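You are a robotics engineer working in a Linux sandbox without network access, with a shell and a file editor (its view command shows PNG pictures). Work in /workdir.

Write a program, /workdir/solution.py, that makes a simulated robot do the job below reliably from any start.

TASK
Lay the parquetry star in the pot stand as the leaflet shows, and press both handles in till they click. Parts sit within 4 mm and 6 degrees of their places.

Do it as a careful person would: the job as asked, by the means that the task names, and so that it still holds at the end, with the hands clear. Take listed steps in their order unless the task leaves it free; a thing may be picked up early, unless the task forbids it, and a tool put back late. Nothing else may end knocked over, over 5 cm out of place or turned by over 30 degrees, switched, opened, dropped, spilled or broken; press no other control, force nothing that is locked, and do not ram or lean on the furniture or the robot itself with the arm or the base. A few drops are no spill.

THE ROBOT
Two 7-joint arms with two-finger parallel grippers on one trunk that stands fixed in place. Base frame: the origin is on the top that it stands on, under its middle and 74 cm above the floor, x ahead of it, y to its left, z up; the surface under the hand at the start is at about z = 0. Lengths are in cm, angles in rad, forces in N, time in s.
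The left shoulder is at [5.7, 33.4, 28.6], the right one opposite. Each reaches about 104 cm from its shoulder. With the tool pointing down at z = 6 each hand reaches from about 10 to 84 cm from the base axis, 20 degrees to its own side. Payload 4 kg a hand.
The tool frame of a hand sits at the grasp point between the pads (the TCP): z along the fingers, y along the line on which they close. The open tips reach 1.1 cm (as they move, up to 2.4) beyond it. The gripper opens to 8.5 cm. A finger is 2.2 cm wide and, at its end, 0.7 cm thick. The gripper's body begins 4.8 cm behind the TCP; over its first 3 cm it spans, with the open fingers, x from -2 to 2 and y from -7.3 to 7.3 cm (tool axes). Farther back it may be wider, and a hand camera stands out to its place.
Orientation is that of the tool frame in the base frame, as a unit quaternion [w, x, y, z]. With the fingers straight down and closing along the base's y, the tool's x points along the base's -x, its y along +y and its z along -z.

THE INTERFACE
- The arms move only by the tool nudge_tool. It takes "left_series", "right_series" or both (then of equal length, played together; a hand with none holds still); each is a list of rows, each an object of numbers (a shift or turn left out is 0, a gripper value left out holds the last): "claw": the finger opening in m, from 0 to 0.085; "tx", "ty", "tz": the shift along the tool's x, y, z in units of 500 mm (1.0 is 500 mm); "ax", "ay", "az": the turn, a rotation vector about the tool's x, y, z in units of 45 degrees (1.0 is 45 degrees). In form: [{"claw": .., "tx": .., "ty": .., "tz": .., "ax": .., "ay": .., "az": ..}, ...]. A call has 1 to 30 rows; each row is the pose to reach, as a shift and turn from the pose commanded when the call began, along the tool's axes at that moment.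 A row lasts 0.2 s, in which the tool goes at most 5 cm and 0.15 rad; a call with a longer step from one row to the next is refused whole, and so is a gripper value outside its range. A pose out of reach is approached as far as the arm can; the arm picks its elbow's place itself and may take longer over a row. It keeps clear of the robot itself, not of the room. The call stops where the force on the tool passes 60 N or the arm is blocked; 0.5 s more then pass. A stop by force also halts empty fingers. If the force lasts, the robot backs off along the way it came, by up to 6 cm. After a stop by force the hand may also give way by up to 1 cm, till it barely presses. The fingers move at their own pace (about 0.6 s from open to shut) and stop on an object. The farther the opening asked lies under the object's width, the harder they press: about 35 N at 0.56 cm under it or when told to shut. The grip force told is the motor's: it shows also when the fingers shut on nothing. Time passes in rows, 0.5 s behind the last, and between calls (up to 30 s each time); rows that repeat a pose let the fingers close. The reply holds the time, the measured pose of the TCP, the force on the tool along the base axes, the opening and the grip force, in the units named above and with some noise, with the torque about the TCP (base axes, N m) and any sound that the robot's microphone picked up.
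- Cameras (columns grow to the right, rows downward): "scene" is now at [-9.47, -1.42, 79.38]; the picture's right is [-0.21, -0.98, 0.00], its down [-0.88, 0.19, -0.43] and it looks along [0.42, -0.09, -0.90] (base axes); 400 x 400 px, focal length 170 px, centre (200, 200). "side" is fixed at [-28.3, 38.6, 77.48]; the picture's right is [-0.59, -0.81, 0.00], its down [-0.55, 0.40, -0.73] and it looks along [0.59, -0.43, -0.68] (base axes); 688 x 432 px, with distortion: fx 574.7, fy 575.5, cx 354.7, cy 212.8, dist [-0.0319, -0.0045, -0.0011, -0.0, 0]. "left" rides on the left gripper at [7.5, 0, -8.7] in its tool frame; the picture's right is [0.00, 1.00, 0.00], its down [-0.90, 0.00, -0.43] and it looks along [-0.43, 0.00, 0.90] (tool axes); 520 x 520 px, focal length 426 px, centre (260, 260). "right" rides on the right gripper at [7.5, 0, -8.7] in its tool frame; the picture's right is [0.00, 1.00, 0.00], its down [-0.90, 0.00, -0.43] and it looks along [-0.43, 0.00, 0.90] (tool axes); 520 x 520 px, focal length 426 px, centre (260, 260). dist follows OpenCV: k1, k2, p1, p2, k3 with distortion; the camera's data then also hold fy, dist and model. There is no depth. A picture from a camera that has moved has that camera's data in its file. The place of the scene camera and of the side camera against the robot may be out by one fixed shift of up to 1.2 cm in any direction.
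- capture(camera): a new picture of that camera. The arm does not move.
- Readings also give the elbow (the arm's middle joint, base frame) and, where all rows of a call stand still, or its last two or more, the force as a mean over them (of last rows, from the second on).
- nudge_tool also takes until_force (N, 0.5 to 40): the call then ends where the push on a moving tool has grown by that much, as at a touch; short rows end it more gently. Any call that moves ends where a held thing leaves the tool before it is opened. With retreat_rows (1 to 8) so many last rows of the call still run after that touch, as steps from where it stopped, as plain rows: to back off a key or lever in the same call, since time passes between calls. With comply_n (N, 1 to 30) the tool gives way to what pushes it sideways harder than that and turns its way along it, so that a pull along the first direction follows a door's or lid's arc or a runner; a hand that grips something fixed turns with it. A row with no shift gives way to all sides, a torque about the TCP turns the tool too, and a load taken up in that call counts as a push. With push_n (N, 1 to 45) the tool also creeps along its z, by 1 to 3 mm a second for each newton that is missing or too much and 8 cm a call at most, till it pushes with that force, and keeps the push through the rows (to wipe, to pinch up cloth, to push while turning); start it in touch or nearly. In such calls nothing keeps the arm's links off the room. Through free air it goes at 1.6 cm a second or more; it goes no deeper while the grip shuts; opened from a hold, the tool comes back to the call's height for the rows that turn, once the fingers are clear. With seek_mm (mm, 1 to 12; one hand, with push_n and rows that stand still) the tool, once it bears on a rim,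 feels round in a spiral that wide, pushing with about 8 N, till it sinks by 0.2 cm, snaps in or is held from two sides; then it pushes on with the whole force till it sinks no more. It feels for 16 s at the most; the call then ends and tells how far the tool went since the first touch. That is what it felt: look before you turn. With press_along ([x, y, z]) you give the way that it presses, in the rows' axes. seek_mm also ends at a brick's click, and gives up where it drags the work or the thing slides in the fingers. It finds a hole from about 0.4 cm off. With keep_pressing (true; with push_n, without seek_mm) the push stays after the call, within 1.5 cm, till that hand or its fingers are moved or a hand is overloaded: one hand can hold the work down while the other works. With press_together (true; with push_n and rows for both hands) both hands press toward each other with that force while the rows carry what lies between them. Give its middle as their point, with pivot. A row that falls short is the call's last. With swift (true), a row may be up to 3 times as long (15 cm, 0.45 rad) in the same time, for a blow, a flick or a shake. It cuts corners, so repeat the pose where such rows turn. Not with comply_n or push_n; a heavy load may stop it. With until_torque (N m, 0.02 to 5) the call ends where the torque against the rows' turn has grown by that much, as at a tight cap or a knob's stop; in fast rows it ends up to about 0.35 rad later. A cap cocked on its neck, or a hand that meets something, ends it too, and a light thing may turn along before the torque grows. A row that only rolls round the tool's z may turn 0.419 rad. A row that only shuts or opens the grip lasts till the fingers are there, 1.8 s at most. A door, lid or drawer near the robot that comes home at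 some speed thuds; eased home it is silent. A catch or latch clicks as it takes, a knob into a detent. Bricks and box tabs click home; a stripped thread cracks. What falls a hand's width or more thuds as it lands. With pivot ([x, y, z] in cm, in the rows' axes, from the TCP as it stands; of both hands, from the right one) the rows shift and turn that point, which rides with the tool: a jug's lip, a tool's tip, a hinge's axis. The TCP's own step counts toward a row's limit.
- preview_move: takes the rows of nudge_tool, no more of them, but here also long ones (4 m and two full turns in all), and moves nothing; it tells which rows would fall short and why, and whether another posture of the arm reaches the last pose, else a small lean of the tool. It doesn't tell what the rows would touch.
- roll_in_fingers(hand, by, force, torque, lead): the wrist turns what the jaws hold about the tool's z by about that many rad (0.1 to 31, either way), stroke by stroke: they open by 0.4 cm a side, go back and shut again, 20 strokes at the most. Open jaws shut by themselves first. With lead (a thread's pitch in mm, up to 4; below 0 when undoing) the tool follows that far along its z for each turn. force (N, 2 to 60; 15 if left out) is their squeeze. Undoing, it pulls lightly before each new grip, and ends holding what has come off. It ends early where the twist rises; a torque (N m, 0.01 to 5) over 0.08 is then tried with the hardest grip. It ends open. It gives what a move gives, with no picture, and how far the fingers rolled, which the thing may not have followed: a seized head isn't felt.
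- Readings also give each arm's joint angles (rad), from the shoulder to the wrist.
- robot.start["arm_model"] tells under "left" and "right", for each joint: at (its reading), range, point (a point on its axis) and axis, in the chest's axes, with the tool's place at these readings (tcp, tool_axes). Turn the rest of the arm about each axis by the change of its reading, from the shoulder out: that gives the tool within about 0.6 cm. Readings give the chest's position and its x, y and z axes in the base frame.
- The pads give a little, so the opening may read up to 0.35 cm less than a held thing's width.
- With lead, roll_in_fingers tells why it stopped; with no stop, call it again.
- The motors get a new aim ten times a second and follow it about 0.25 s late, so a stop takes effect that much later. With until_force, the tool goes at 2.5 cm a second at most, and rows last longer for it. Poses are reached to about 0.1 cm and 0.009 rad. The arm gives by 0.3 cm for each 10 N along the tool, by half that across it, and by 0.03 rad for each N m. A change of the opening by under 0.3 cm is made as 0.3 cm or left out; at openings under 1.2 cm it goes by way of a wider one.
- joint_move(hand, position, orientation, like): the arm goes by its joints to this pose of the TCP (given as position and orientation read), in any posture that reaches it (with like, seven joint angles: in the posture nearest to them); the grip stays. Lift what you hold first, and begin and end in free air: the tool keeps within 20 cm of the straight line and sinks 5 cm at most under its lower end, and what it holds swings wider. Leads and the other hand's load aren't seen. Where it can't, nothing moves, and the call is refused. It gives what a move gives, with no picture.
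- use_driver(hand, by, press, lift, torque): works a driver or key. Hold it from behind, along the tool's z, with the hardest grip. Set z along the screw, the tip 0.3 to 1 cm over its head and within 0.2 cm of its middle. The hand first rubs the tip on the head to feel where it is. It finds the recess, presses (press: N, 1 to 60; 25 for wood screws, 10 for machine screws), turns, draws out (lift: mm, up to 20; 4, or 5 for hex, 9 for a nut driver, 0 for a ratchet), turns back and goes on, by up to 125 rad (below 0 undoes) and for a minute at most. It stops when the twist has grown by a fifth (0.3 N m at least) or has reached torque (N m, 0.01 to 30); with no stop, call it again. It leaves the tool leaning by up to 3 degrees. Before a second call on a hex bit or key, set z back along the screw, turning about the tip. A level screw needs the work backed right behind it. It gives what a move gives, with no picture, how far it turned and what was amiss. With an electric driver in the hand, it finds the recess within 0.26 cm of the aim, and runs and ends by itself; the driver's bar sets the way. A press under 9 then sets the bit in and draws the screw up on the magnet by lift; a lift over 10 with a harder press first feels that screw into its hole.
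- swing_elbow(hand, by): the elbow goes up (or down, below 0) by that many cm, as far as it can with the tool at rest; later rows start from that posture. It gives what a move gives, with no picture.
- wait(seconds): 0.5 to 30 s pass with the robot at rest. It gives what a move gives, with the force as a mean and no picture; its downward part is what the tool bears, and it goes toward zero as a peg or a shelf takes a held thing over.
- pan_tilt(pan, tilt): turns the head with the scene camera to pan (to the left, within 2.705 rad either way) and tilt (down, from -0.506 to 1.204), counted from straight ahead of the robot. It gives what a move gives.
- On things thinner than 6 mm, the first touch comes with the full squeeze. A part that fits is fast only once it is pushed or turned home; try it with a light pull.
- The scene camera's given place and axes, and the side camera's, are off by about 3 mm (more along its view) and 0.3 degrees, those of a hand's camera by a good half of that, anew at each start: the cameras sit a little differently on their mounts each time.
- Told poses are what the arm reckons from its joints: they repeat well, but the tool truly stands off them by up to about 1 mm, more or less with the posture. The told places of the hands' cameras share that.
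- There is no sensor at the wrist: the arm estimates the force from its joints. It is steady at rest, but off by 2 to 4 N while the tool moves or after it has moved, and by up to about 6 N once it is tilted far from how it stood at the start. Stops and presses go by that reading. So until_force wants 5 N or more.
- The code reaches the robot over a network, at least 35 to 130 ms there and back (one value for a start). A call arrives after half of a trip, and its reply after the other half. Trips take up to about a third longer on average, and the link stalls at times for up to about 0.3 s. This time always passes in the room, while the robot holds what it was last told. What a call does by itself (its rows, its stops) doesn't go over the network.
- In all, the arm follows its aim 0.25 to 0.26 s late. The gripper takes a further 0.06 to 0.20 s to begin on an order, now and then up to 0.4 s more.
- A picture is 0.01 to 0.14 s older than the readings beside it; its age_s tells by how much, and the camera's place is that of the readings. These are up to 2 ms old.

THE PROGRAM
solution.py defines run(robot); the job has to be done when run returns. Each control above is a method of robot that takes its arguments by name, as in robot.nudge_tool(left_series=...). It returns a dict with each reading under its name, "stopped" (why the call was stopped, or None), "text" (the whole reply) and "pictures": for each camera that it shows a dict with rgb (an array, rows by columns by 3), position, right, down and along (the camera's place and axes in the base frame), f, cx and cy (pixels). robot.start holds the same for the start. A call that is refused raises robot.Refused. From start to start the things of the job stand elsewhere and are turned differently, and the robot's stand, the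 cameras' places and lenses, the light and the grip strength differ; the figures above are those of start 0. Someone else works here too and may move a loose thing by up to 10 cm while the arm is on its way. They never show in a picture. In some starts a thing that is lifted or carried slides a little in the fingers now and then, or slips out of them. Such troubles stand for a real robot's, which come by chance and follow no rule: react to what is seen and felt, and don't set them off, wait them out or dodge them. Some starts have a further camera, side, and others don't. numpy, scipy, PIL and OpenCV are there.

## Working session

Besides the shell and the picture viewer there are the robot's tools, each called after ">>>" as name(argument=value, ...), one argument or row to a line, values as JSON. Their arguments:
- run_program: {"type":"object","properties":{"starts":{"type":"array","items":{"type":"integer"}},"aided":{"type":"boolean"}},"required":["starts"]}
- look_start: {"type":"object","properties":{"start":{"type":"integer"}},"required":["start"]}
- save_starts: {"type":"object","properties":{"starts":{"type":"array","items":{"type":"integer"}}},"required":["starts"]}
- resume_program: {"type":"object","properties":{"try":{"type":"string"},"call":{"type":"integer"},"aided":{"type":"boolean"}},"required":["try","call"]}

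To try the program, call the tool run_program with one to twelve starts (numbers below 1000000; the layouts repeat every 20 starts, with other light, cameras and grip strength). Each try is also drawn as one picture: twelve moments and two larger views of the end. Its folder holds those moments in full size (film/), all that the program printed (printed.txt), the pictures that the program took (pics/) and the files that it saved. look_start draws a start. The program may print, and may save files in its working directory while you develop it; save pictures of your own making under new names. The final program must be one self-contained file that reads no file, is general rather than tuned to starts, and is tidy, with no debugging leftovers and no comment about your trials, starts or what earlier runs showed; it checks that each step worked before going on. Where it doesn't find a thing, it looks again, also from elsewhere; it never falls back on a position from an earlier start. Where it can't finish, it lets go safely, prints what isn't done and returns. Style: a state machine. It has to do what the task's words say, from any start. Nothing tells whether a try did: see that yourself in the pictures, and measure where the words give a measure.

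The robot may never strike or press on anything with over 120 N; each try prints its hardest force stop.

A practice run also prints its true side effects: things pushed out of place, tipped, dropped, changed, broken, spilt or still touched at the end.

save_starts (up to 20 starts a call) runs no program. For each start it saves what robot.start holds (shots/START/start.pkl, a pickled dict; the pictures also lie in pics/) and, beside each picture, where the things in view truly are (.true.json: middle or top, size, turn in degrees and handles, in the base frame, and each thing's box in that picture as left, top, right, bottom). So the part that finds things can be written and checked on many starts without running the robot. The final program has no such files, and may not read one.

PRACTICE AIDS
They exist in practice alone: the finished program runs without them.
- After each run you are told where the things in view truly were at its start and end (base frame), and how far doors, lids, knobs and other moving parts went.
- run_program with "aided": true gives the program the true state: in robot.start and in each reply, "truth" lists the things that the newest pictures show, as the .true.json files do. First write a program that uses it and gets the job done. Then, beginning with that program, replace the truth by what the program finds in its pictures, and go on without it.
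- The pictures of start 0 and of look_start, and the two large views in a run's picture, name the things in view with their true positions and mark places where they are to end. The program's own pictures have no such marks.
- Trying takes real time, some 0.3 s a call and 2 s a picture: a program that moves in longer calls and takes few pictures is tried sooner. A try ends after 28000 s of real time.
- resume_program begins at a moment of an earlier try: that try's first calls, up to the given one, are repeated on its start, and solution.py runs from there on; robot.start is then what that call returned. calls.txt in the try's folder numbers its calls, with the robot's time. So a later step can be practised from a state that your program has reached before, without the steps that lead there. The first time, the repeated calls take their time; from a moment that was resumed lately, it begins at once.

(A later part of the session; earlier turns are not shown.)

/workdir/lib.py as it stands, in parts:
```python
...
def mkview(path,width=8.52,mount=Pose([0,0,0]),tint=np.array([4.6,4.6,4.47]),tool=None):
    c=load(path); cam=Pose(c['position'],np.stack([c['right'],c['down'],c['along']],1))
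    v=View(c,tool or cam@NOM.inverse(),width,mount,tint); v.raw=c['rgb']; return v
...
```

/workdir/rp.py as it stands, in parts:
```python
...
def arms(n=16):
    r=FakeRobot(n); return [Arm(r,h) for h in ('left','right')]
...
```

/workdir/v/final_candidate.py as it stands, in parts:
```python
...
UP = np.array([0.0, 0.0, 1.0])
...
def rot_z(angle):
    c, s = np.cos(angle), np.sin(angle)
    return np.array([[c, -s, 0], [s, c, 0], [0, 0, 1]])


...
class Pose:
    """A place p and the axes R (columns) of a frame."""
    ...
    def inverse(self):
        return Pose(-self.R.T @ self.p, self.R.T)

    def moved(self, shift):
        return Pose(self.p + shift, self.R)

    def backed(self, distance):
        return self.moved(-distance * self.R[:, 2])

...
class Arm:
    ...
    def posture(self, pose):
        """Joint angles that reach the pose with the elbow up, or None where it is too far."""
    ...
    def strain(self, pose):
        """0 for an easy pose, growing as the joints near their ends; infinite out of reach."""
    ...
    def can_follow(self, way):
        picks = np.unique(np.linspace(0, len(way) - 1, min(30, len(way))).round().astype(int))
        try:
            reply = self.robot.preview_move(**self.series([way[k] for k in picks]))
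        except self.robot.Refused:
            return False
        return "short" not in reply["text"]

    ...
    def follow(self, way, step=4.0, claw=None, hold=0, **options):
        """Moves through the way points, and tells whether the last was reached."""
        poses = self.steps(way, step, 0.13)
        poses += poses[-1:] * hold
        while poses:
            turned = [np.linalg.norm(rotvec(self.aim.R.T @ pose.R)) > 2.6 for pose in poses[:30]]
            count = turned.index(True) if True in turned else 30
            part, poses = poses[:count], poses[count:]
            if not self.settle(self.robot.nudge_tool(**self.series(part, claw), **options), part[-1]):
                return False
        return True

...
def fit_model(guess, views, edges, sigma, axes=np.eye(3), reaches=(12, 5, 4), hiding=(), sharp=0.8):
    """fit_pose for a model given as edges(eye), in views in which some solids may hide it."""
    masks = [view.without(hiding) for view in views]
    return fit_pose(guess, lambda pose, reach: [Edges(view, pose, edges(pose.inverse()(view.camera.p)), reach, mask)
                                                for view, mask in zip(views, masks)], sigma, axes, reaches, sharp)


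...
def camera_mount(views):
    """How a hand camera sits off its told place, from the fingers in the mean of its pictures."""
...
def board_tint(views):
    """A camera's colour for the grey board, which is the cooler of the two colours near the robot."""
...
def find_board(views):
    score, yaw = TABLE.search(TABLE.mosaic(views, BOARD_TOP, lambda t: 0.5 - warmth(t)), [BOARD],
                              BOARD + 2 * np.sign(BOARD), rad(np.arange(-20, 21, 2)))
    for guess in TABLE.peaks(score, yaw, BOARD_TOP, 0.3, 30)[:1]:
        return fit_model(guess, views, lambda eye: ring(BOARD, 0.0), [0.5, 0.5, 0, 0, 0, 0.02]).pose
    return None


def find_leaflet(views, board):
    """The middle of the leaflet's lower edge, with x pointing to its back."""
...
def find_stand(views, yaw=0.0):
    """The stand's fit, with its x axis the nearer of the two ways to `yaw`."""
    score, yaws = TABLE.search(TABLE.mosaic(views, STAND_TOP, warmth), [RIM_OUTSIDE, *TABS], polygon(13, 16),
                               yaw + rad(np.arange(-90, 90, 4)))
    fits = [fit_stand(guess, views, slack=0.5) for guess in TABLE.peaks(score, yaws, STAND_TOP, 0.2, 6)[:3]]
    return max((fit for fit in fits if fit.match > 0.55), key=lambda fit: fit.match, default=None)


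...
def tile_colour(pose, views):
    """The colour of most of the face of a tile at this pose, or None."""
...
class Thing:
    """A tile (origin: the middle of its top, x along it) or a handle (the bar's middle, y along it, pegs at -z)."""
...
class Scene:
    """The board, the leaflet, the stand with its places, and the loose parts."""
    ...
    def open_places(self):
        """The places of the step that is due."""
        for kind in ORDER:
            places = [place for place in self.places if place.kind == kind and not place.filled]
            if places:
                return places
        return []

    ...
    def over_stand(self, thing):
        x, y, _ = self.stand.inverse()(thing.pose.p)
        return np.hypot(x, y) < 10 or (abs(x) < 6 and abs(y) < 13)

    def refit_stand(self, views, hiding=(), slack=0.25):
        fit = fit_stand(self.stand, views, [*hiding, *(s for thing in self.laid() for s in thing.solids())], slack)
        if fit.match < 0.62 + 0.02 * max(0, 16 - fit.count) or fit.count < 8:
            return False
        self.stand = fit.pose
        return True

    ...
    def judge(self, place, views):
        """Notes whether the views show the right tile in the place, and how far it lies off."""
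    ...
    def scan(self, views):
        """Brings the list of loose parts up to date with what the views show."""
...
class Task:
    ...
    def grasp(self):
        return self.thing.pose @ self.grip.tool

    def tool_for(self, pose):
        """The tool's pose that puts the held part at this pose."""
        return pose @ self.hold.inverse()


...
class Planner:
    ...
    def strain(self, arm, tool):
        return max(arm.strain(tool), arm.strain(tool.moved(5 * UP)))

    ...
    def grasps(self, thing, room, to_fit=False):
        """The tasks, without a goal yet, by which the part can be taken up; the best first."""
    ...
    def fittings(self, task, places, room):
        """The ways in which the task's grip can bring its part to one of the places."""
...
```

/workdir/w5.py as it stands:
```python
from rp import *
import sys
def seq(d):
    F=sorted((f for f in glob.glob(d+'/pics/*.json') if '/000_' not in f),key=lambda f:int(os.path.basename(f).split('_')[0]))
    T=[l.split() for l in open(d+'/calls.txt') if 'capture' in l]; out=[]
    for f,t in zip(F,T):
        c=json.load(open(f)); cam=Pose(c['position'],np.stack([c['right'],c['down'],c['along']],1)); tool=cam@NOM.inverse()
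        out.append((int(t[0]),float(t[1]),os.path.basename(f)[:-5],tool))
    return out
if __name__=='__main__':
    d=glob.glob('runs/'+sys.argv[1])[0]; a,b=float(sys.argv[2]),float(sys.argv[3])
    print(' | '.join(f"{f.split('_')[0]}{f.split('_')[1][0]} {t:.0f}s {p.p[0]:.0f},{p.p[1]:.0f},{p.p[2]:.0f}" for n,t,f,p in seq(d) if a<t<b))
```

View /workdir/v/a.png

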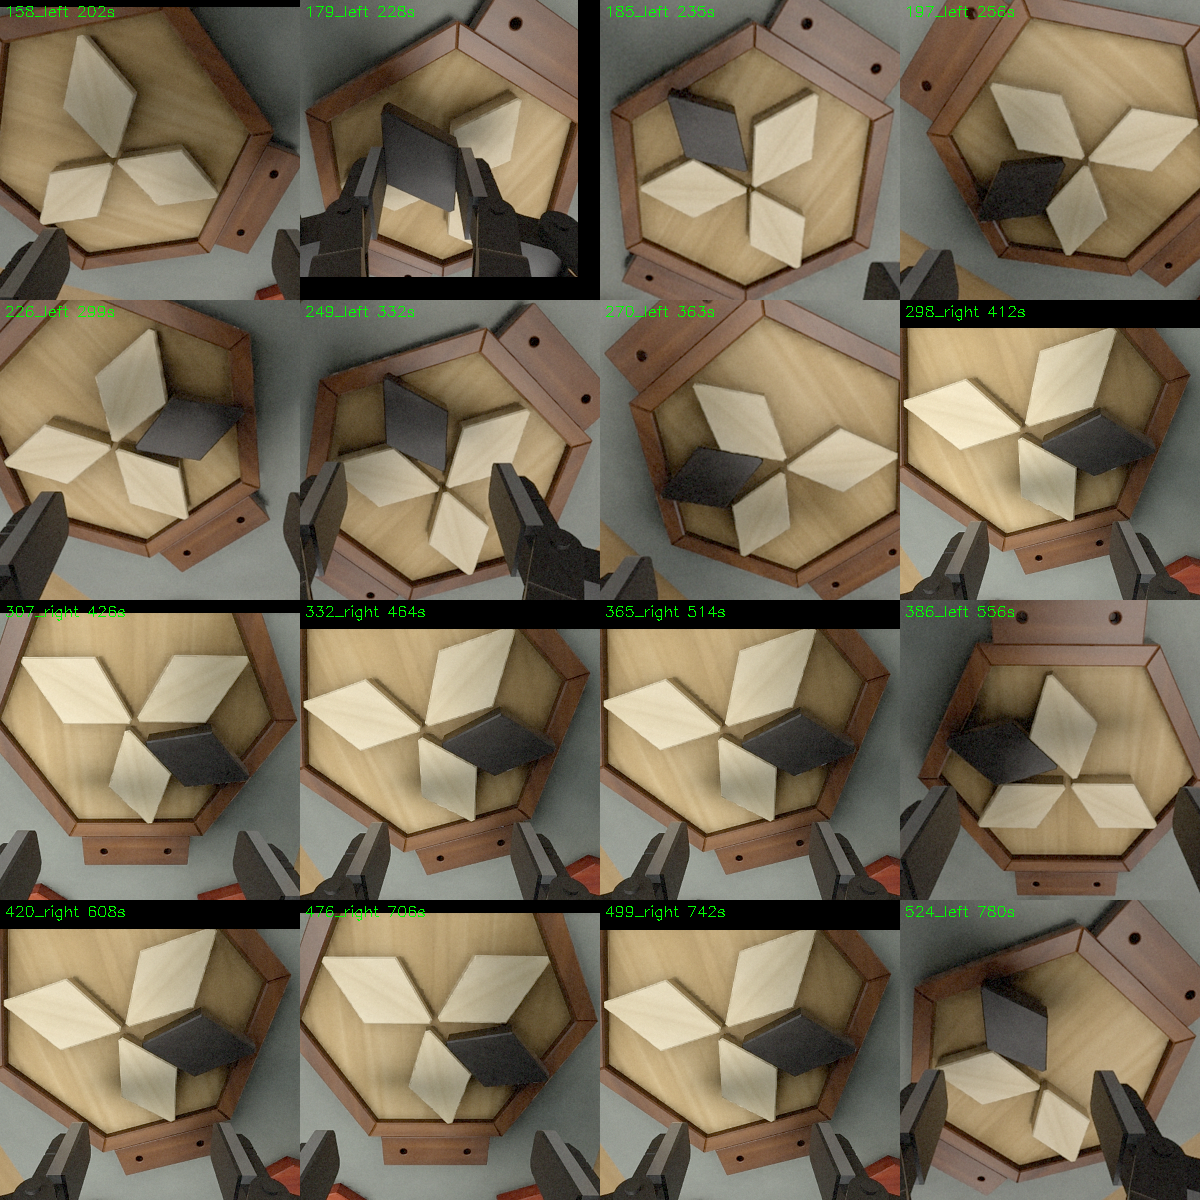

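```bash
cd /workdir && cat > w7.py <<'E'
from w5 import *
d=glob.glob('runs/028_start5009')[0]; Q=seq(d); cams={}
for h in('left','right'):
    V=[mkview(f'{d}/pics/{f}.png') for n,t,f,p in Q[:8] if h in f]; cams[h]=(camera_mount(V)[0],board_tint(V))
def views(ks,width=8.52):
    return [mkview(f'{d}/pics/{f}.png',width,*cams[f.split('_')[1]]) for n,t,f,p in Q if int(f.split('_')[0]) in ks]
SV=views([int(f.split('_')[0]) for n,t,f,p in Q[:8]])
A=arms(9); S=Scene(A); S.board=find_board(SV); S.leaflet=find_leaflet(SV,S.board); S.stand=find_stand(SV).pose
if __name__=='__main__':
  for p in S.places[:3]: p.filled=True
  for ks in ((197,201,205),(235,238,242),(270,274,278),(315,319,324),(348,353,358),(392,395,401),(484,488,493)):
    V=views(ks); print(ks,S.refit_stand(V),S.stand.p)
    for k in (0,1,4):
        place=S.places[k]; pose=S.stand@place.pose
        fit=fit_model(pose,V,tile_top_edges,[0.25,0.25,0.2,0.03,0.03,0.06],reaches=(14,7,5),sharp=1.3); off=pose.inverse()@fit.pose
        S.judge(place,V)
        print('  ',k,place.kind,place.filled,place.true,f'match {fit.match:.2f}',off.p,f'{np.degrees(off.yaw):.1f} tilt {np.degrees(off.tilt):.1f}',tile_colour(fit.pose,V))
    S.scan(V); print('   loose',[(t.kind,t.pose.p,round(np.degrees(t.pose.tilt))) for t in S.loose if S.over_stand(t)])
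E
python w7.py
```

```text
(197, 201, 205) True [31.92  4.9   2.56]
   0 cream True True match 0.98 [-0.06 -0.13  0.3 ] 0.0 tilt 0.6 cream
   1 cream True True match 0.98 [-0.1   0.05  0.34] -1.0 tilt 1.1 cream
   4 black True False match 0.69 [-0.37 -0.02  0.25] 1.0 tilt 0.5 black
   loose []
(235, 238, 242) True [31.91  4.91  2.57]
   0 cream True True match 0.98 [-0.05 -0.07  0.32] -0.1 tilt 0.9 cream
   1 cream True True match 0.98 [-0.06  0.02  0.35] -1.0 tilt 0.8 cream
   4 black True False match 0.71 [-0.35 -0.05  0.16] -0.8 tilt 1.2 black
   loose []
(270, 274, 278) True [31.97  4.95  2.6 ]
   0 cream False False match 0.98 [0.03 0.17 0.27] 12.7 tilt 1.2 cream
   1 cream True True match 0.98 [-0.18  0.04  0.29] -0.9 tilt 1.1 cream
   4 black True False match 0.61 [0.37 0.45 0.07] 1.9 tilt 0.3 black
   loose [('cream', array([32.16,  1.26,  3.26]), 0)]
(315, 319, 324) True [31.97  5.01  2.57]
   0 cream False False match 0.99 [-0.02  0.17  0.19] 12.1 tilt 1.5 cream
   1 cream True True match 0.99 [-0.13  0.1   0.22] -0.7 tilt 1.5 cream
   4 black False False match 0.59 [-0.14  0.11  0.03] -0.4 tilt 0.5 black
   loose [('cream', array([32.18,  1.35,  3.26]), 0), ('black', array([35.72,  2.96,  3.86]), 0)]
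(348, 353, 358) True [31.95  5.02  2.55]
   0 cream False False match 0.99 [-0.03  0.18  0.21] 12.2 tilt 1.6 cream
   1 cream True True match 0.99 [-0.1   0.09  0.22] -0.7 tilt 1.5 cream
   4 black False False match 0.59 [0.36 0.41 0.13] 0.1 tilt 0.5 black
   loose [('cream', array([32.19,  1.36,  3.26]), 0), ('black', array([35.71,  2.97,  3.86]), 0)]
(392, 395, 401) True [31.89  4.9   2.57]
   0 cream False False match 0.98 [0.   0.3  0.34] 12.5 tilt 0.8 cream
   1 cream True True match 0.98 [-0.06  0.03  0.37] -1.1 tilt 0.7 cream
   4 black False False match 0.54 [-0.07  0.17  0.24] 1.0 tilt 0.4 black
   loose [('cream', array([32.2 ,  1.28,  3.33]), 0), ('black', array([35.81,  2.69,  3.86]), 0)]
(484, 488, 493) True [31.97  5.1   2.58]
   0 cream False False match 0.99 [0.06 0.16 0.2 ] 12.1 tilt 1.5 cream
   1 cream True True match 0.99 [-0.17  0.03  0.2 ] -0.9 tilt 1.5 cream
   4 black False False match 0.57 [-0.16  0.09 -0.05] 2.5 tilt 0.3 black
   loose [('cream', array([32.2 ,  1.33,  3.25]), 0), ('black', array([35.71,  2.94,  3.85]), 0)]
```

>>> run_program(
  starts=[5010,5011,5012,5013,5014,5015,5016,5017,5018,5019],
)

```text
start 5010: the program ran to its end; ended at 941 s after 657 calls; force stops 0; side effects: none; picture: runs/029_start5010/film.png
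truly, at the start (base frame, cm): cream diamond middle [32.0, 14.3, 1.6], turned 24.0 degrees; black diamond middle [23.2, 6.5, 1.6], turned -14.0 degrees; cream diamond middle [23.2, -33.7, 1.6], turned -14.0 degrees; black diamond middle [32.0, -27.1, 1.6], turned 24.0 degrees; cream diamond middle [40.8, 6.5, 1.6], turned -8.0 degrees; black diamond middle [40.8, -33.7, 1.6], turned -8.0 degrees; red diamond middle [32.0, 7.1, 1.6], turned 24.0 degrees; red diamond middle [18.0, 13.7, 1.4], turned -173.0 degrees; red diamond middle [40.8, 13.7, 1.6], turned -8.0 degrees; red diamond middle [23.2, -26.5, 1.6], turned -14.0 degrees; red diamond middle [40.8, -26.5, 1.6], turned -8.0 degrees; red diamond middle [32.0, -34.3, 1.6], turned 24.0 degrees; bar handle middle [36.7, 26.6, 1.1], turned 106.0 degrees; bar handle middle [33.9, -45.2, 1.3], turned -84.0 degrees; parquetry leaflet middle [61.2, -3.8, 13.3], turned -89.0 degrees; pot stand middle [32.0, -10.0, 1.8], turned -90.0 degrees
truly, at the end (base frame, cm): cream diamond middle [28.8, -8.2, 2.6], turned -29.0 degrees; black diamond middle [35.2, -11.7, 2.6], turned -30.0 degrees; cream diamond middle [32.0, -13.6, 2.6], turned 90.0 degrees; black diamond middle [32.1, -6.4, 2.6], turned 90.0 degrees; cream diamond middle [35.2, -8.2, 2.6], turned 30.0 degrees; black diamond middle [28.9, -11.7, 2.6], turned 31.0 degrees; red diamond middle [35.2, -4.5, 2.6], turned -30.0 degrees; red diamond middle [25.7, -10.1, 2.6], turned 90.0 degrees; red diamond middle [28.8, -4.6, 2.6], turned 31.0 degrees; red diamond middle [28.8, -15.3, 2.6], turned -29.0 degrees; red diamond middle [38.3, -9.9, 2.6], turned 90.0 degrees; red diamond middle [35.2, -15.5, 2.6], turned 30.0 degrees; bar handle middle [32.0,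 -0.2, 3.8], turned -90.0 degrees; bar handle middle [32.0, -19.8, 3.8], turned 90.0 degrees
The star is laid and both handles have clicked.

start 5011: the program ran to its end; ended at 973 s after 680 calls; force stops 0; side effects: none; picture: runs/029_start5011/film.png
truly, at the start (base frame, cm): cream diamond middle [32.0, 19.3, 1.6], turned 24.0 degrees; black diamond middle [23.2, 11.5, 1.6], turned -14.0 degrees; cream diamond middle [23.2, -28.7, 1.6], turned -14.0 degrees; black diamond middle [32.0, -22.1, 1.6], turned 24.0 degrees; cream diamond middle [41.6, 12.5, 1.6], turned 99.0 degrees; black diamond middle [40.8, -28.7, 1.6], turned -8.0 degrees; red diamond middle [32.0, 12.1, 1.6], turned 24.0 degrees; red diamond middle [18.9, 20.0, 1.6], turned 40.0 degrees; red diamond middle [44.3, 23.7, 1.6], turned -51.0 degrees; red diamond middle [23.2, -21.5, 1.6], turned -14.0 degrees; red diamond middle [40.8, -21.5, 1.6], turned -8.0 degrees; red diamond middle [32.0, -29.3, 1.6], turned 24.0 degrees; bar handle middle [35.0, 30.5, 1.3], turned 79.0 degrees; bar handle middle [39.3, -35.9, 1.5], turned -171.0 degrees; parquetry leaflet middle [59.7, -4.8, 13.3], turned -96.0 degrees; pot stand middle [32.0, -5.0, 1.8], turned -90.0 degrees
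truly, at the end (base frame, cm): cream diamond middle [35.1, -3.2, 2.6], turned 30.0 degrees; black diamond middle [28.8, -6.7, 2.6], turned 30.0 degrees; cream diamond middle [28.9, -3.2, 2.6], turned -30.0 degrees; black diamond middle [35.2, -6.7, 2.6], turned -30.0 degrees; cream diamond middle [32.0, -8.5, 2.6], turned 90.0 degrees; black diamond middle [32.0, -1.4, 2.6], turned 90.0 degrees; red diamond middle [35.1, 0.4, 2.6], turned -30.0 degrees; red diamond middle [25.7, -5.1, 2.6], turned 90.0 degrees; red diamond middle [38.3, -5.0, 2.6], turned -90.0 degrees; red diamond middle [28.9, -10.4, 2.6], turned -29.0 degrees; red diamond middle [28.9, 0.4, 2.6], turned 31.0 degrees; red diamond middle [35.2, -10.4, 2.6], turned 30.0 degrees; bar handle middle [32.0, 4.8, 3.8], turned -90.0 degrees; bar handle middle [32.0, -14.8, 3.8], turned 90.0 degrees
The star is laid and both handles have clicked.

start 5012: the program ran to its end; ended at 937 s after 685 calls; force stops 0; side effects: none; picture: runs/029_start5012/film.png
truly, at the start (base frame, cm): cream diamond middle [27.0, 19.3, 1.6], turned 24.0 degrees; black diamond middle [18.2, 11.5, 1.6], turned -14.0 degrees; cream diamond middle [18.2, -28.7, 1.6], turned -14.0 degrees; black diamond middle [27.0, -22.1, 1.6], turned 24.0 degrees; cream diamond middle [39.7, 15.7, 1.6], turned -130.0 degrees; black diamond middle [35.8, -28.7, 1.6], turned -8.0 degrees; red diamond middle [27.0, 12.1, 1.6], turned 24.0 degrees; red diamond middle [18.2, 18.7, 1.6], turned -14.0 degrees; red diamond middle [41.6, 24.5, 1.3], turned 146.0 degrees; red diamond middle [18.2, -21.5, 1.6], turned -14.0 degrees; red diamond middle [35.8, -21.5, 1.6], turned -8.0 degrees; red diamond middle [27.0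, -29.3, 1.6], turned 24.0 degrees; bar handle middle [33.9, 26.8, 1.5], turned 4.0 degrees; bar handle middle [36.5, -36.8, 1.5], turned -179.0 degrees; parquetry leaflet middle [55.6, -6.7, 13.3], turned -87.0 degrees; pot stand middle [27.0, -5.0, 1.8], turned -90.0 degrees
truly, at the end (base frame, cm): cream diamond middle [23.9, -3.1, 2.6], turned -30.0 degrees; black diamond middle [23.9, -6.8, 2.6], turned 30.0 degrees; cream diamond middle [27.0, -8.6, 2.6], turned -90.0 degrees; black diamond middle [30.1, -6.7, 2.6], turned -30.0 degrees; cream diamond middle [30.1, -3.1, 2.6], turned -150.0 degrees; black diamond middle [27.0, -1.3, 2.6], turned -90.0 degrees; red diamond middle [30.2, 0.5, 2.6], turned -30.0 degrees; red diamond middle [30.1, -10.4, 2.6], turned 30.0 degrees; red diamond middle [33.3, -5.1, 2.6], turned 90.0 degrees; red diamond middle [20.8, -5.1, 2.6], turned -90.0 degrees; red diamond middle [23.8, 0.5, 2.6], turned 30.0 degrees; red diamond middle [23.9, -10.4, 2.6], turned -30.0 degrees; bar handle middle [27.0, 4.8, 3.8], turned -90.0 degrees; bar handle middle [27.0, -14.8, 3.8], turned 90.0 degrees
The star is laid and both handles have clicked.

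start 5013: the program ran to its end; ended at 1037 s after 728 calls; force stops 0; side effects: none; picture: runs/029_start5013/film.png
truly, at the start (base frame, cm): cream diamond middle [41.8, 19.0, 1.6], turned -17.0 degrees; black diamond middle [23.2, 6.5, 1.6], turned -14.0 degrees; cream diamond middle [23.2, -33.7, 1.6], turned -14.0 degrees; black diamond middle [32.0, -27.1, 1.6], turned 24.0 degrees; cream diamond middle [40.8, 6.5, 1.6], turned -8.0 degrees; black diamond middle [40.8, -33.7, 1.6], turned -8.0 degrees; red diamond middle [32.0, 7.1, 1.6], turned 24.0 degrees; red diamond middle [19.3, 16.2, 1.6], turned 93.0 degrees; red diamond middle [35.3, 28.1, 1.1], turned -92.0 degrees; red diamond middle [23.2, -26.5, 1.6], turned -14.0 degrees; red diamond middle [40.8, -26.5, 1.6], turned -8.0 degrees; red diamond middle [32.0, -34.3, 1.6], turned 24.0 degrees; bar handle middle [33.1, 16.7, 1.5], turned -164.0 degrees; bar handle middle [22.8, -46.3, 1.2], turned -102.0 degrees; parquetry leaflet middle [58.8, -18.1, 13.3], turned -94.0 degrees; pot stand middle [32.0, -10.0, 1.8], turned -90.0 degrees
truly, at the end (base frame, cm): cream diamond middle [28.9, -8.1, 2.6], turned -29.0 degrees; black diamond middle [35.1, -11.9, 2.6], turned -30.0 degrees; cream diamond middle [32.0, -13.5, 2.6], turned -90.0 degrees; black diamond middle [32.1, -6.4, 2.6], turned 90.0 degrees; cream diamond middle [35.2, -8.1, 2.6], turned 30.0 degrees; black diamond middle [28.7, -11.8, 2.6], turned 30.0 degrees; red diamond middle [35.2, -4.5, 2.6], turned -30.0 degrees; red diamond middle [28.8, -4.5, 2.6], turned 31.0 degrees; red diamond middle [28.9, -15.4, 2.6], turned -29.0 degrees; red diamond middle [25.7, -10.0, 2.6], turned -90.0 degrees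; red diamond middle [38.3, -10.0, 2.6], turned 90.0 degrees; red diamond middle [35.1, -15.5, 2.6], turned 31.0 degrees; bar handle middle [32.0, -19.8, 3.8], turned 90.0 degrees; bar handle middle [32.0, -0.2, 3.8], turned 90.0 degrees
The star is laid and both handles have clicked.

start 5014: the program ran to its end; ended at 998 s after 723 calls; force stops 0; side effects: none; picture: runs/029_start5014/film.png
truly, at the start (base frame, cm): cream diamond middle [35.9, 27.1, 1.2], turned 73.0 degrees; black diamond middle [27.9, 8.0, 1.6], turned 101.0 degrees; cream diamond middle [23.2, -33.7, 1.6], turned -14.0 degrees; black diamond middle [32.0, -27.1, 1.6], turned 24.0 degrees; cream diamond middle [45.1, 6.2, 1.6], turned 90.0 degrees; black diamond middle [45.0, -35.4, 1.6], turned -11.0 degrees; red diamond middle [46.0, 14.4, 1.4], turned -89.0 degrees; red diamond middle [26.1, 16.4, 1.6], turned 13.0 degrees; red diamond middle [38.0, 14.6, 1.6], turned -164.0 degrees; red diamond middle [23.2, -26.5, 1.6], turned -14.0 degrees; red diamond middle [40.8, -26.5, 1.6], turned -8.0 degrees; red diamond middle [32.0, -34.3, 1.6], turned 24.0 degrees; bar handle middle [32.0, 21.2, 3.5], turned -90.0 degrees; bar handle middle [23.1, -46.1, 1.0], turned -91.0 degrees; parquetry leaflet middle [60.3, -7.0, 13.3], turned -91.0 degrees; pot stand middle [32.0, -10.0, 1.8], turned -90.0 degrees
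truly, at the end (base frame, cm): cream diamond middle [35.2, -8.1, 2.6], turned 30.0 degrees; black diamond middle [35.0, -11.9, 2.6], turned 150.0 degrees; cream diamond middle [28.9, -8.1, 2.6], turned -30.0 degrees; black diamond middle [32.0, -6.4, 2.6], turned 90.0 degrees; cream diamond middle [31.9, -13.7, 2.6], turned 90.0 degrees; black diamond middle [28.9, -11.7, 2.6], turned 30.0 degrees; red diamond middle [35.1, -15.5, 2.6], turned -150.0 degrees; red diamond middle [28.8, -4.6, 2.6], turned 30.0 degrees; red diamond middle [35.1, -4.5, 2.6], turned 150.0 degrees; red diamond middle [25.7, -10.0, 2.6], turned -90.0 degrees; red diamond middle [38.3, -10.0, 2.6], turned 90.0 degrees; red diamond middle [28.8, -15.4, 2.6], turned -30.0 degrees; bar handle middle [32.0, -19.8, 3.8], turned 90.0 degrees; bar handle middle [32.0, -0.2, 3.8], turned -90.0 degrees
The star is laid and both handles have clicked.

start 5015: the program ran to its end; ended at 943 s after 663 calls; force stops 0; side effects: none; picture: runs/029_start5015/film.png
truly, at the start (base frame, cm): cream diamond middle [32.0, 14.3, 1.6], turned 24.0 degrees; black diamond middle [23.2, 6.5, 1.6], turned -14.0 degrees; cream diamond middle [23.2, -33.7, 1.6], turned -14.0 degrees; black diamond middle [32.0, -27.1, 1.6], turned 24.0 degrees; cream diamond middle [40.8, 6.5, 1.6], turned -8.0 degrees; black diamond middle [43.7, -36.9, 1.6], turned 97.0 degrees; red diamond middle [32.0, 7.1, 1.6], turned 24.0 degrees; red diamond middle [23.2, 13.7, 1.6], turned -14.0 degrees; red diamond middle [43.5, 23.8, 1.6], turned 41.0 degrees; red diamond middle [23.2, -26.5, 1.6], turned -14.0 degrees; red diamond middle [40.8, -26.5, 1.6], turned -8.0 degrees; red diamond middle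 [32.0, -34.3, 1.6], turned 24.0 degrees; bar handle middle [34.2, 25.2, 1.3], turned 90.0 degrees; bar handle middle [40.0, -45.5, 1.1], turned -122.0 degrees; parquetry leaflet middle [59.9, -9.4, 13.3], turned -85.0 degrees; pot stand middle [32.0, -10.0, 1.8], turned -90.0 degrees
truly, at the end (base frame, cm): cream diamond middle [29.0, -8.2, 2.6], turned -30.0 degrees; black diamond middle [35.1, -11.7, 2.6], turned -30.0 degrees; cream diamond middle [32.1, -13.7, 2.6], turned -90.0 degrees; black diamond middle [32.1, -6.4, 2.6], turned 90.0 degrees; cream diamond middle [35.2, -8.1, 2.6], turned 30.0 degrees; black diamond middle [28.9, -11.8, 2.6], turned -150.0 degrees; red diamond middle [35.2, -4.6, 2.6], turned -30.0 degrees; red diamond middle [28.9, -4.5, 2.6], turned 29.0 degrees; red diamond middle [35.2, -15.4, 2.6], turned 30.0 degrees; red diamond middle [25.8, -10.0, 2.6], turned -90.0 degrees; red diamond middle [38.2, -10.0, 2.6], turned 90.0 degrees; red diamond middle [28.8, -15.5, 2.6], turned -31.0 degrees; bar handle middle [32.0, -19.8, 3.8], turned 90.0 degrees; bar handle middle [32.0, -0.2, 3.8], turned 90.0 degrees
The star is laid and both handles have clicked.

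start 5016: the program ran to its end; ended at 943 s after 670 calls; force stops 0; side effects: none; picture: runs/029_start5016/film.png
truly, at the start (base frame, cm): cream diamond middle [32.0, 24.3, 1.6], turned 24.0 degrees; black diamond middle [23.2, 16.5, 1.6], turned -14.0 degrees; cream diamond middle [23.2, -23.7, 1.6], turned -14.0 degrees; black diamond middle [32.0, -17.1, 1.6], turned 24.0 degrees; cream diamond middle [40.8, 16.5, 1.6], turned -8.0 degrees; black diamond middle [44.6, -25.5, 1.6], turned 157.0 degrees; red diamond middle [32.0, 17.1, 1.6], turned 24.0 degrees; red diamond middle [20.2, 24.8, 1.6], turned -64.0 degrees; red diamond middle [32.6, 38.5, 0.7], turned -17.0 degrees; red diamond middle [17.9, -3.6, 1.4], turned -101.0 degrees; red diamond middle [40.8, -16.5, 1.6], turned -8.0 degrees; red diamond middle [32.0, -24.3, 1.6], turned 24.0 degrees; bar handle middle [40.9, 32.5, 1.5], turned -68.0 degrees; bar handle middle [37.9, -44.1, 0.6], turned -95.0 degrees; pot stand middle [32.0, 0.0, 1.8], turned -90.0 degrees; parquetry project board middle [32.0, 0.0, 1.2], turned -90.0 degrees
truly, at the end (base frame, cm): cream diamond middle [28.8, 1.8, 2.6], turned -30.0 degrees; black diamond middle [31.9, 3.6, 2.6], turned -90.0 degrees; cream diamond middle [32.0, -3.6, 2.6], turned -90.0 degrees; black diamond middle [35.1, -1.9, 2.6], turned -30.0 degrees; cream diamond middle [35.0, 1.8, 2.6], turned 30.0 degrees; black diamond middle [28.9, -1.8, 2.6], turned -150.0 degrees; red diamond middle [35.1, 5.4, 2.6], turned -30.0 degrees; red diamond middle [25.7, 0.0, 2.6], turned 89.0 degrees; red diamond middle [35.1, -5.4, 2.6], turned 30.0 degrees; red diamond middle [38.3, 0.0, 2.6], turned -90.0 degrees; red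 diamond middle [28.9, 5.5, 2.6], turned 30.0 degrees; red diamond middle [29.0, -5.5, 2.6], turned -30.0 degrees; bar handle middle [32.0, 9.8, 3.8], turned -90.0 degrees; bar handle middle [32.0, -9.8, 3.8], turned 90.0 degrees
The star is laid and both handles have clicked.

start 5017: the program ran to its end; ended at 742 s after 541 calls; force stops 0; side effects: none; picture: runs/029_start5017/film.png
truly, at the start (base frame, cm): cream diamond middle [35.2, 38.2, 0.7], turned -178.0 degrees; black diamond middle [22.7, 25.7, 1.6], turned 31.0 degrees; cream diamond middle [23.2, -23.7, 1.6], turned -14.0 degrees; black diamond middle [32.0, -17.1, 1.6], turned 24.0 degrees; cream diamond middle [40.8, 16.5, 1.6], turned -8.0 degrees; black diamond middle [43.0, -24.0, 1.6], turned -92.0 degrees; red diamond middle [32.0, 17.1, 1.6], turned 24.0 degrees; red diamond middle [17.9, 3.7, 1.4], turned -79.0 degrees; red diamond middle [42.5, 24.7, 1.6], turned 156.0 degrees; red diamond middle [23.2, -16.5, 1.6], turned -14.0 degrees; red diamond middle [40.8, -16.5, 1.6], turned -8.0 degrees; red diamond middle [32.0, -24.3, 1.6], turned 24.0 degrees; bar handle middle [32.0, 31.2, 3.5], turned -90.0 degrees; bar handle middle [31.4, -36.4, 0.9], turned -89.0 degrees; pot stand middle [32.0, 0.0, 1.8], turned -90.0 degrees; parquetry project board middle [32.0, 0.0, 1.2], turned -90.0 degrees
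truly, at the end (base frame, cm): cream diamond middle [32.0, -3.7, 2.6], turned 90.0 degrees; black diamond middle [28.9, -1.8, 2.6], turned 30.0 degrees; cream diamond middle [28.9, 1.9, 2.6], turned -30.0 degrees; black diamond middle [35.0, -1.8, 2.6], turned -30.0 degrees; cream diamond middle [35.1, 1.8, 2.6], turned 30.0 degrees; black diamond middle [32.0, 3.6, 2.6], turned -90.0 degrees; red diamond middle [35.1, 5.4, 2.6], turned -30.0 degrees; red diamond middle [25.7, -0.1, 2.6], turned -90.0 degrees; red diamond middle [28.8, -5.4, 2.6], turned 150.0 degrees; red diamond middle [35.1, -5.5, 2.6], turned 30.0 degrees; red diamond middle [28.8, 5.4, 2.6], turned 30.0 degrees; red diamond middle [38.2, -0.1, 2.6], turned 90.0 degrees; bar handle middle [32.0, 31.2, 3.5], turned -90.0 degrees; bar handle middle [31.4, -36.4, 0.9], turned -89.0 degrees; pot stand middle [32.0, 0.0, 1.8], turned -90.0 degrees; parquetry project board middle [32.0, 0.0, 1.2], turned -90.0 degrees
Not done: 2 handle not in place

start 5018: the program ran to its end; ended at 1110 s after 753 calls; force stops 0; side effects: none; picture: runs/029_start5018/film.png
truly, at the start (base frame, cm): cream diamond middle [27.1, 27.6, 1.2], turned 97.0 degrees; black diamond middle [15.9, 5.8, 1.6], turned -153.0 degrees; cream diamond middle [18.2, -33.7, 1.6], turned -14.0 degrees; black diamond middle [27.0, -27.1, 1.6], turned 24.0 degrees; cream diamond middle [35.8, 6.5, 1.6], turned -8.0 degrees; black diamond middle [35.8, -33.7, 1.6], turned -8.0 degrees; red diamond middle [27.0, 7.1, 1.6], turned 24.0 degrees; red diamond middle [18.2, 13.7, 1.6], turned -14.0 degrees; red diamond middle [38.7, 21.1, 1.6], turned -63.0 degrees; red diamond middle [18.2, -26.5, 1.6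], turned -14.0 degrees; red diamond middle [35.8, -26.5, 1.6], turned -8.0 degrees; red diamond middle [27.0, -34.3, 1.6], turned 24.0 degrees; bar handle middle [32.6, 24.0, 1.5], turned -150.0 degrees; bar handle middle [34.3, -41.7, 1.5], turned 54.0 degrees; parquetry leaflet middle [54.0, -9.3, 13.3], turned -96.0 degrees; pot stand middle [27.0, -10.0, 1.8], turned -90.0 degrees
truly, at the end (base frame, cm): cream diamond middle [23.9, -8.2, 2.6], turned 150.0 degrees; black diamond middle [30.2, -11.7, 2.6], turned 150.0 degrees; cream diamond middle [27.1, -13.5, 2.6], turned -90.0 degrees; black diamond middle [27.0, -6.4, 2.6], turned -90.0 degrees; cream diamond middle [30.2, -8.1, 2.6], turned 30.0 degrees; black diamond middle [23.8, -11.8, 2.6], turned 30.0 degrees; red diamond middle [30.2, -4.5, 2.6], turned -29.0 degrees; red diamond middle [30.1, -15.4, 2.6], turned 30.0 degrees; red diamond middle [33.3, -10.0, 2.6], turned -90.0 degrees; red diamond middle [20.8, -9.9, 2.6], turned -90.0 degrees; red diamond middle [23.9, -4.5, 2.6], turned 30.0 degrees; red diamond middle [23.8, -15.4, 2.6], turned -30.0 degrees; bar handle middle [27.0, -0.2, 3.8], turned 90.0 degrees; bar handle middle [27.0, -19.8, 3.8], turned -90.0 degrees
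The star is laid and both handles have clicked.

start 5019: the program ran to its end; ended at 981 s after 690 calls; force stops 0; side effects: none; picture: runs/029_start5019/film.png
truly, at the start (base frame, cm): cream diamond middle [32.0, 24.3, 1.6], turned 24.0 degrees; black diamond middle [23.2, 16.5, 1.6], turned -14.0 degrees; cream diamond middle [23.2, -23.7, 1.6], turned -14.0 degrees; black diamond middle [32.0, -17.1, 1.6], turned 24.0 degrees; cream diamond middle [40.8, 16.5, 1.6], turned -8.0 degrees; black diamond middle [45.3, -26.4, 1.6], turned 70.0 degrees; red diamond middle [32.0, 17.1, 1.6], turned 24.0 degrees; red diamond middle [23.8, 26.9, 1.6], turned 69.0 degrees; red diamond middle [49.6, 22.7, 0.7], turned 168.0 degrees; red diamond middle [23.2, -16.5, 1.6], turned -14.0 degrees; red diamond middle [40.8, -16.5, 1.6], turned -8.0 degrees; red diamond middle [36.2, -24.6, 1.6], turned -11.0 degrees; bar handle middle [39.2, 37.7, 1.1], turned 145.0 degrees; bar handle middle [47.0, -40.7, 0.6], turned -176.0 degrees; parquetry leaflet middle [61.5, -2.8, 13.3], turned -90.0 degrees; pot stand middle [32.0, 0.0, 1.8], turned -90.0 degrees
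truly, at the end (base frame, cm): cream diamond middle [28.9, 1.9, 2.6], turned -30.0 degrees; black diamond middle [28.9, -1.7, 2.6], turned 30.0 degrees; cream diamond middle [31.9, -3.6, 2.6], turned -90.0 degrees; black diamond middle [35.1, -1.7, 2.6], turned -30.0 degrees; cream diamond middle [35.1, 1.8, 2.6], turned 30.0 degrees; black diamond middle [32.0, 3.7, 2.6], turned 90.0 degrees; red diamond middle [35.1, 5.5, 2.6], turned -30.0 degrees; red diamond middle [25.7, 0.0, 2.6], turned 90.0 degrees; red diamond middle [35.2, -5.4, 2.6], turned -149.0 degrees; red diamond middle [28.8, -5.4, 2.6], turned -30.0 degrees; red diamond middle [28.8, 5.5, 2.6], turned 30.0 degrees; red diamond middle [38.2, 0.0, 2.6], turned 90.0 degrees; bar handle middle [32.0, -9.8, 3.8], turned 90.0 degrees; bar handle middle [32.0, 9.8, 3.8], turned -90.0 degrees
The star is laid and both handles have clicked.
```

```bash
cd /workdir && python w5.py 029_start5017 560 800; tail -48 runs/029_start5017/calls.txt | tr '\n' ';' | sed 's/ s / /g; s/nudge_tool/N/g; s/preview_move/P/g'
```

```text
452l 561s 35,-5,11 | 461l 577s 29,-19,15 | 465l 581s 32,-24,9 | 475l 593s 38,0,8 | 477l 594s 39,0,6 | 484l 602s 38,-0,11 | 487l 606s 38,-0,11 | 495l 619s 23,0,14 | 498l 621s 18,1,8 | 507l 632s 24,15,6 | 518r 654s 18,16,15 | 521r 656s 24,16,9 | 530r 666s 25,0,8 | 532r 667s 25,0,6 | 540r 675s 26,-0,11 | 543r 679s 26,-0,11 | 552r 692s 32,-0,15 | 556r 696s 32,0,15 | 560r 703s 32,0,15 | 566r 718s 38,22,12 | 576r 724s 32,25,8
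494 673.0 P;495 675.0 N;496 675.1 capture;497 675.2 P;498 679.0 N;499 679.1 capture;500 680.7 swing_elbow;501 680.8 P;502 684.7 N;503 685.5 N;504 687.7 N;505 688.9 N;506 689.0 P;507 691.8 N;508 691.8 capture;509 691.9 P;510 695.7 N;511 695.8 capture;512 695.9 P;513 701.3 N;514 702.7 N;515 702.8 capture;516 704.7 P;517 705.7 N;518 716.4 joint_move;519 716.5 P;520 717.5 N;521 717.5 capture;522 717.6 P;523 718.6 N;524 718.7 P;525 719.9 N;526 720.0 P;527 721.2 N;528 722.5 joint_move;529 722.6 P;530 724.4 N;531 724.5 capture;532 726.3 N;533 726.3 P;534 727.9 N;535 729.4 N;536 730.6 N;537 732.9 N;538 734.1 N;539 735.3 N;540 735.4 P;541 742.1 N;
```

View /workdir/runs/029_start5017/film.png

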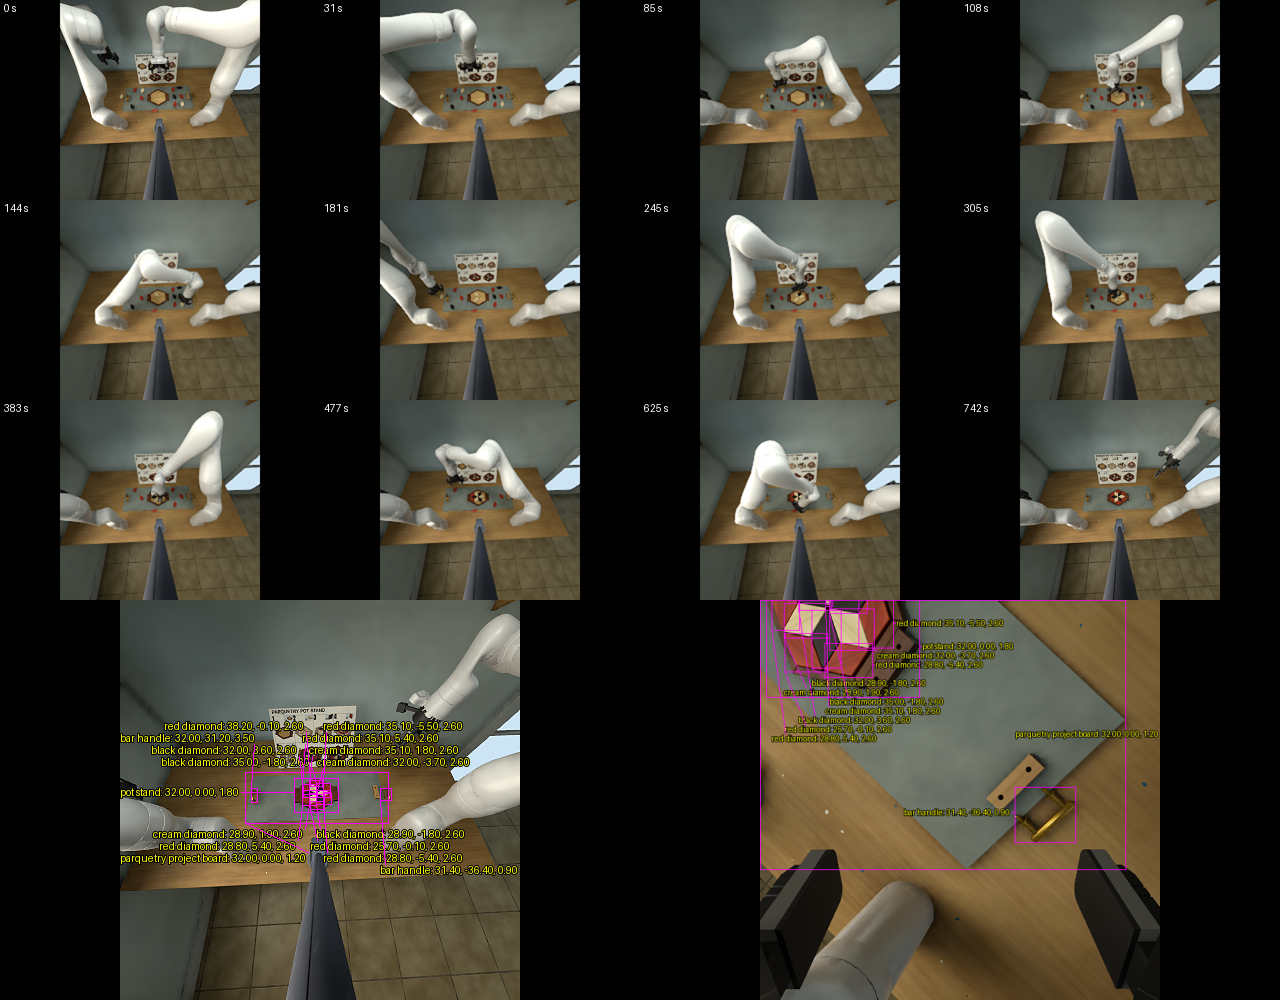

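```bash
cd /workdir && cat > w8.py <<'E'
from w5 import *
d=glob.glob('runs/029_start5017')[0]; Q=seq(d); A=arms(17); a=A[1]
for n,t,f,p in Q[-3:]: print(f,p.p,p.R[:,2],a.posture(p),round(a.strain(p),2))
g=Q[-1][3].backed(-5)
for name,p in (('b2.5',g.backed(2.5)),('grasp',g),('up2.5',g.moved(2.5*UP)),('up5',g.moved(5*UP))): print(name,p.p,a.posture(p),round(a.strain(p),2))
S=Scene(A); S.stand=Pose([32,0,2.6]); S.board=Pose([32,0,.9]); S.leaflet=Pose([51,0,0])
for p in S.places[:12]: p.filled=True
h=Thing('handle',Pose([32,31.2,5.2],rot_z(-np.pi/2))); S.loose=[h]; P=Planner(S,A); P.busy=a
room=S.room(without=h)
for t in P.grasps(h,room,True):
    W=P.fittings(t,S.open_places(),room)
    print(t.arm.side,t.grasp().R[:,2],f'{t.cost:.2f}',t.arm.posture(t.grasp())[4:],t.arm.posture(t.grasp().backed(5))[4:],[(round(w.cost,2),round(w.goal.p[1]),w.arm.posture(w.tool_for(S.stand@w.goal))[4:]) for w in W])
E
python w8.py
```

```text
560_right [31.74  0.01 14.94] [ 0.  0. -1.] [ 0.91  0.45  0.    1.84 -0.    0.85 -0.92] 0.0
566_right [37.93 21.87 11.64] [-0.    0.87 -0.49] [ 0.72  0.85  0.    1.94  1.06 -0.86 -0.33] 0.0
576_right [31.95 25.3   7.73] [-0.    0.88 -0.48] [ 0.87  0.94  0.    1.99  0.79 -0.91 -0.16] 0.0
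b2.5 [31.95 27.49  6.53] [ 0.91  0.98  0.    1.92  0.77 -0.89 -0.17] 0.0
grasp [31.94 29.68  5.33] [ 0.94  1.02  0.    1.86  0.75 -0.87 -0.19] 0.0
up2.5 [31.94 29.68  7.83] [ 0.94  0.96  0.    1.87  0.78 -0.83 -0.23] 0.0
up5 [31.94 29.68 10.33] [ 0.94  0.9   0.    1.88  0.81 -0.8  -0.28] 0.0
right [ 0.    0.87 -0.48] 0.00 [ 0.75 -0.86 -0.21] [ 0.79 -0.9  -0.18] [(0.02, 10, array([ 0.99, -1.16,  0.17]))]
right [ 0.    0.79 -0.62] 0.15 [ 0.9  -0.6  -0.41] [ 0.94 -0.63 -0.4 ] [(0.15, 10, array([ 0.98, -0.92,  0.02]))]
right [ 0.    0.94 -0.34] 0.15 [ 0.7  -1.11 -0.1 ] [ 0.75 -1.17 -0.05] []
```

```bash
cd /workdir && cat > solution.py <<'E'
def run(robot):
    s = robot.start
    print(s["right_position"], s["right_joint angles"], s["right_elbow"], s["right_width"], s["stopped"])
    print(s["text"][:300])
E
```

```text
(no output)
```

>>> resume_program(
  try="029_start5017",
  call=518,
)

```text
start 5017: the program ran to its end; ended at 716 s after 0 calls; force stops 0; side effects: none; picture: runs/030_start5017/film.png
truly, at the start (base frame, cm): cream diamond middle [35.2, 38.2, 0.7], turned -178.0 degrees; black diamond middle [22.7, 25.7, 1.6], turned 31.0 degrees; cream diamond middle [23.2, -23.7, 1.6], turned -14.0 degrees; black diamond middle [32.0, -17.1, 1.6], turned 24.0 degrees; cream diamond middle [40.8, 16.5, 1.6], turned -8.0 degrees; black diamond middle [43.0, -24.0, 1.6], turned -92.0 degrees; red diamond middle [32.0, 17.1, 1.6], turned 24.0 degrees; red diamond middle [17.9, 3.7, 1.4], turned -79.0 degrees; red diamond middle [42.5, 24.7, 1.6], turned 156.0 degrees; red diamond middle [23.2, -16.5, 1.6], turned -14.0 degrees; red diamond middle [40.8, -16.5, 1.6], turned -8.0 degrees; red diamond middle [32.0, -24.3, 1.6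], turned 24.0 degrees; bar handle middle [32.0, 31.2, 3.5], turned -90.0 degrees; bar handle middle [31.4, -36.4, 0.9], turned -89.0 degrees; pot stand middle [32.0, 0.0, 1.8], turned -90.0 degrees; parquetry project board middle [32.0, 0.0, 1.2], turned -90.0 degrees
truly, at the end (base frame, cm): cream diamond middle [32.0, -3.7, 2.6], turned 90.0 degrees; black diamond middle [28.9, -1.8, 2.6], turned 30.0 degrees; cream diamond middle [28.9, 1.9, 2.6], turned -30.0 degrees; black diamond middle [35.0, -1.8, 2.6], turned -30.0 degrees; cream diamond middle [35.1, 1.8, 2.6], turned 30.0 degrees; black diamond middle [32.0, 3.6, 2.6], turned -90.0 degrees; red diamond middle [35.1, 5.4, 2.6], turned -30.0 degrees; red diamond middle [25.7, -0.1, 2.6], turned -90.0 degrees; red diamond middle [28.8, -5.4, 2.6], turned 150.0 degrees; red diamond middle [35.1, -5.5, 2.6], turned 30.0 degrees; red diamond middle [28.8, 5.4, 2.6], turned 30.0 degrees; red diamond middle [38.2, -0.1, 2.6], turned 90.0 degrees; bar handle middle [32.0, 31.2, 3.5], turned -90.0 degrees; bar handle middle [31.4, -36.4, 0.9], turned -89.0 degrees; pot stand middle [32.0, 0.0, 1.8], turned -90.0 degrees; parquetry project board middle [32.0, 0.0, 1.2], turned -90.0 degrees
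[37.96, 21.82, 15.97] [0.726, 0.75, 0.019, 1.944, -2.004, 0.827, 2.683] [27.8, -14.32, 59.3] 8.51 None
time_s: 716.4
left_position: [14.68, 59.57, 31.97]
left_orientation: [-0.002, 0.966, 0.257, 0.0]
left_force: [1.1, 0.1, 0.4]
left_wrist_torque: [-0.1, 0.23, 0.11]
left_width: 8.48
left_grip_force: 0.1
left_joint angles: [0.024, -0.218, 1.073, 1.904, 0.199, 1.344, 0.475]
left_elbow: [-2.5, 34.11, 69.
```

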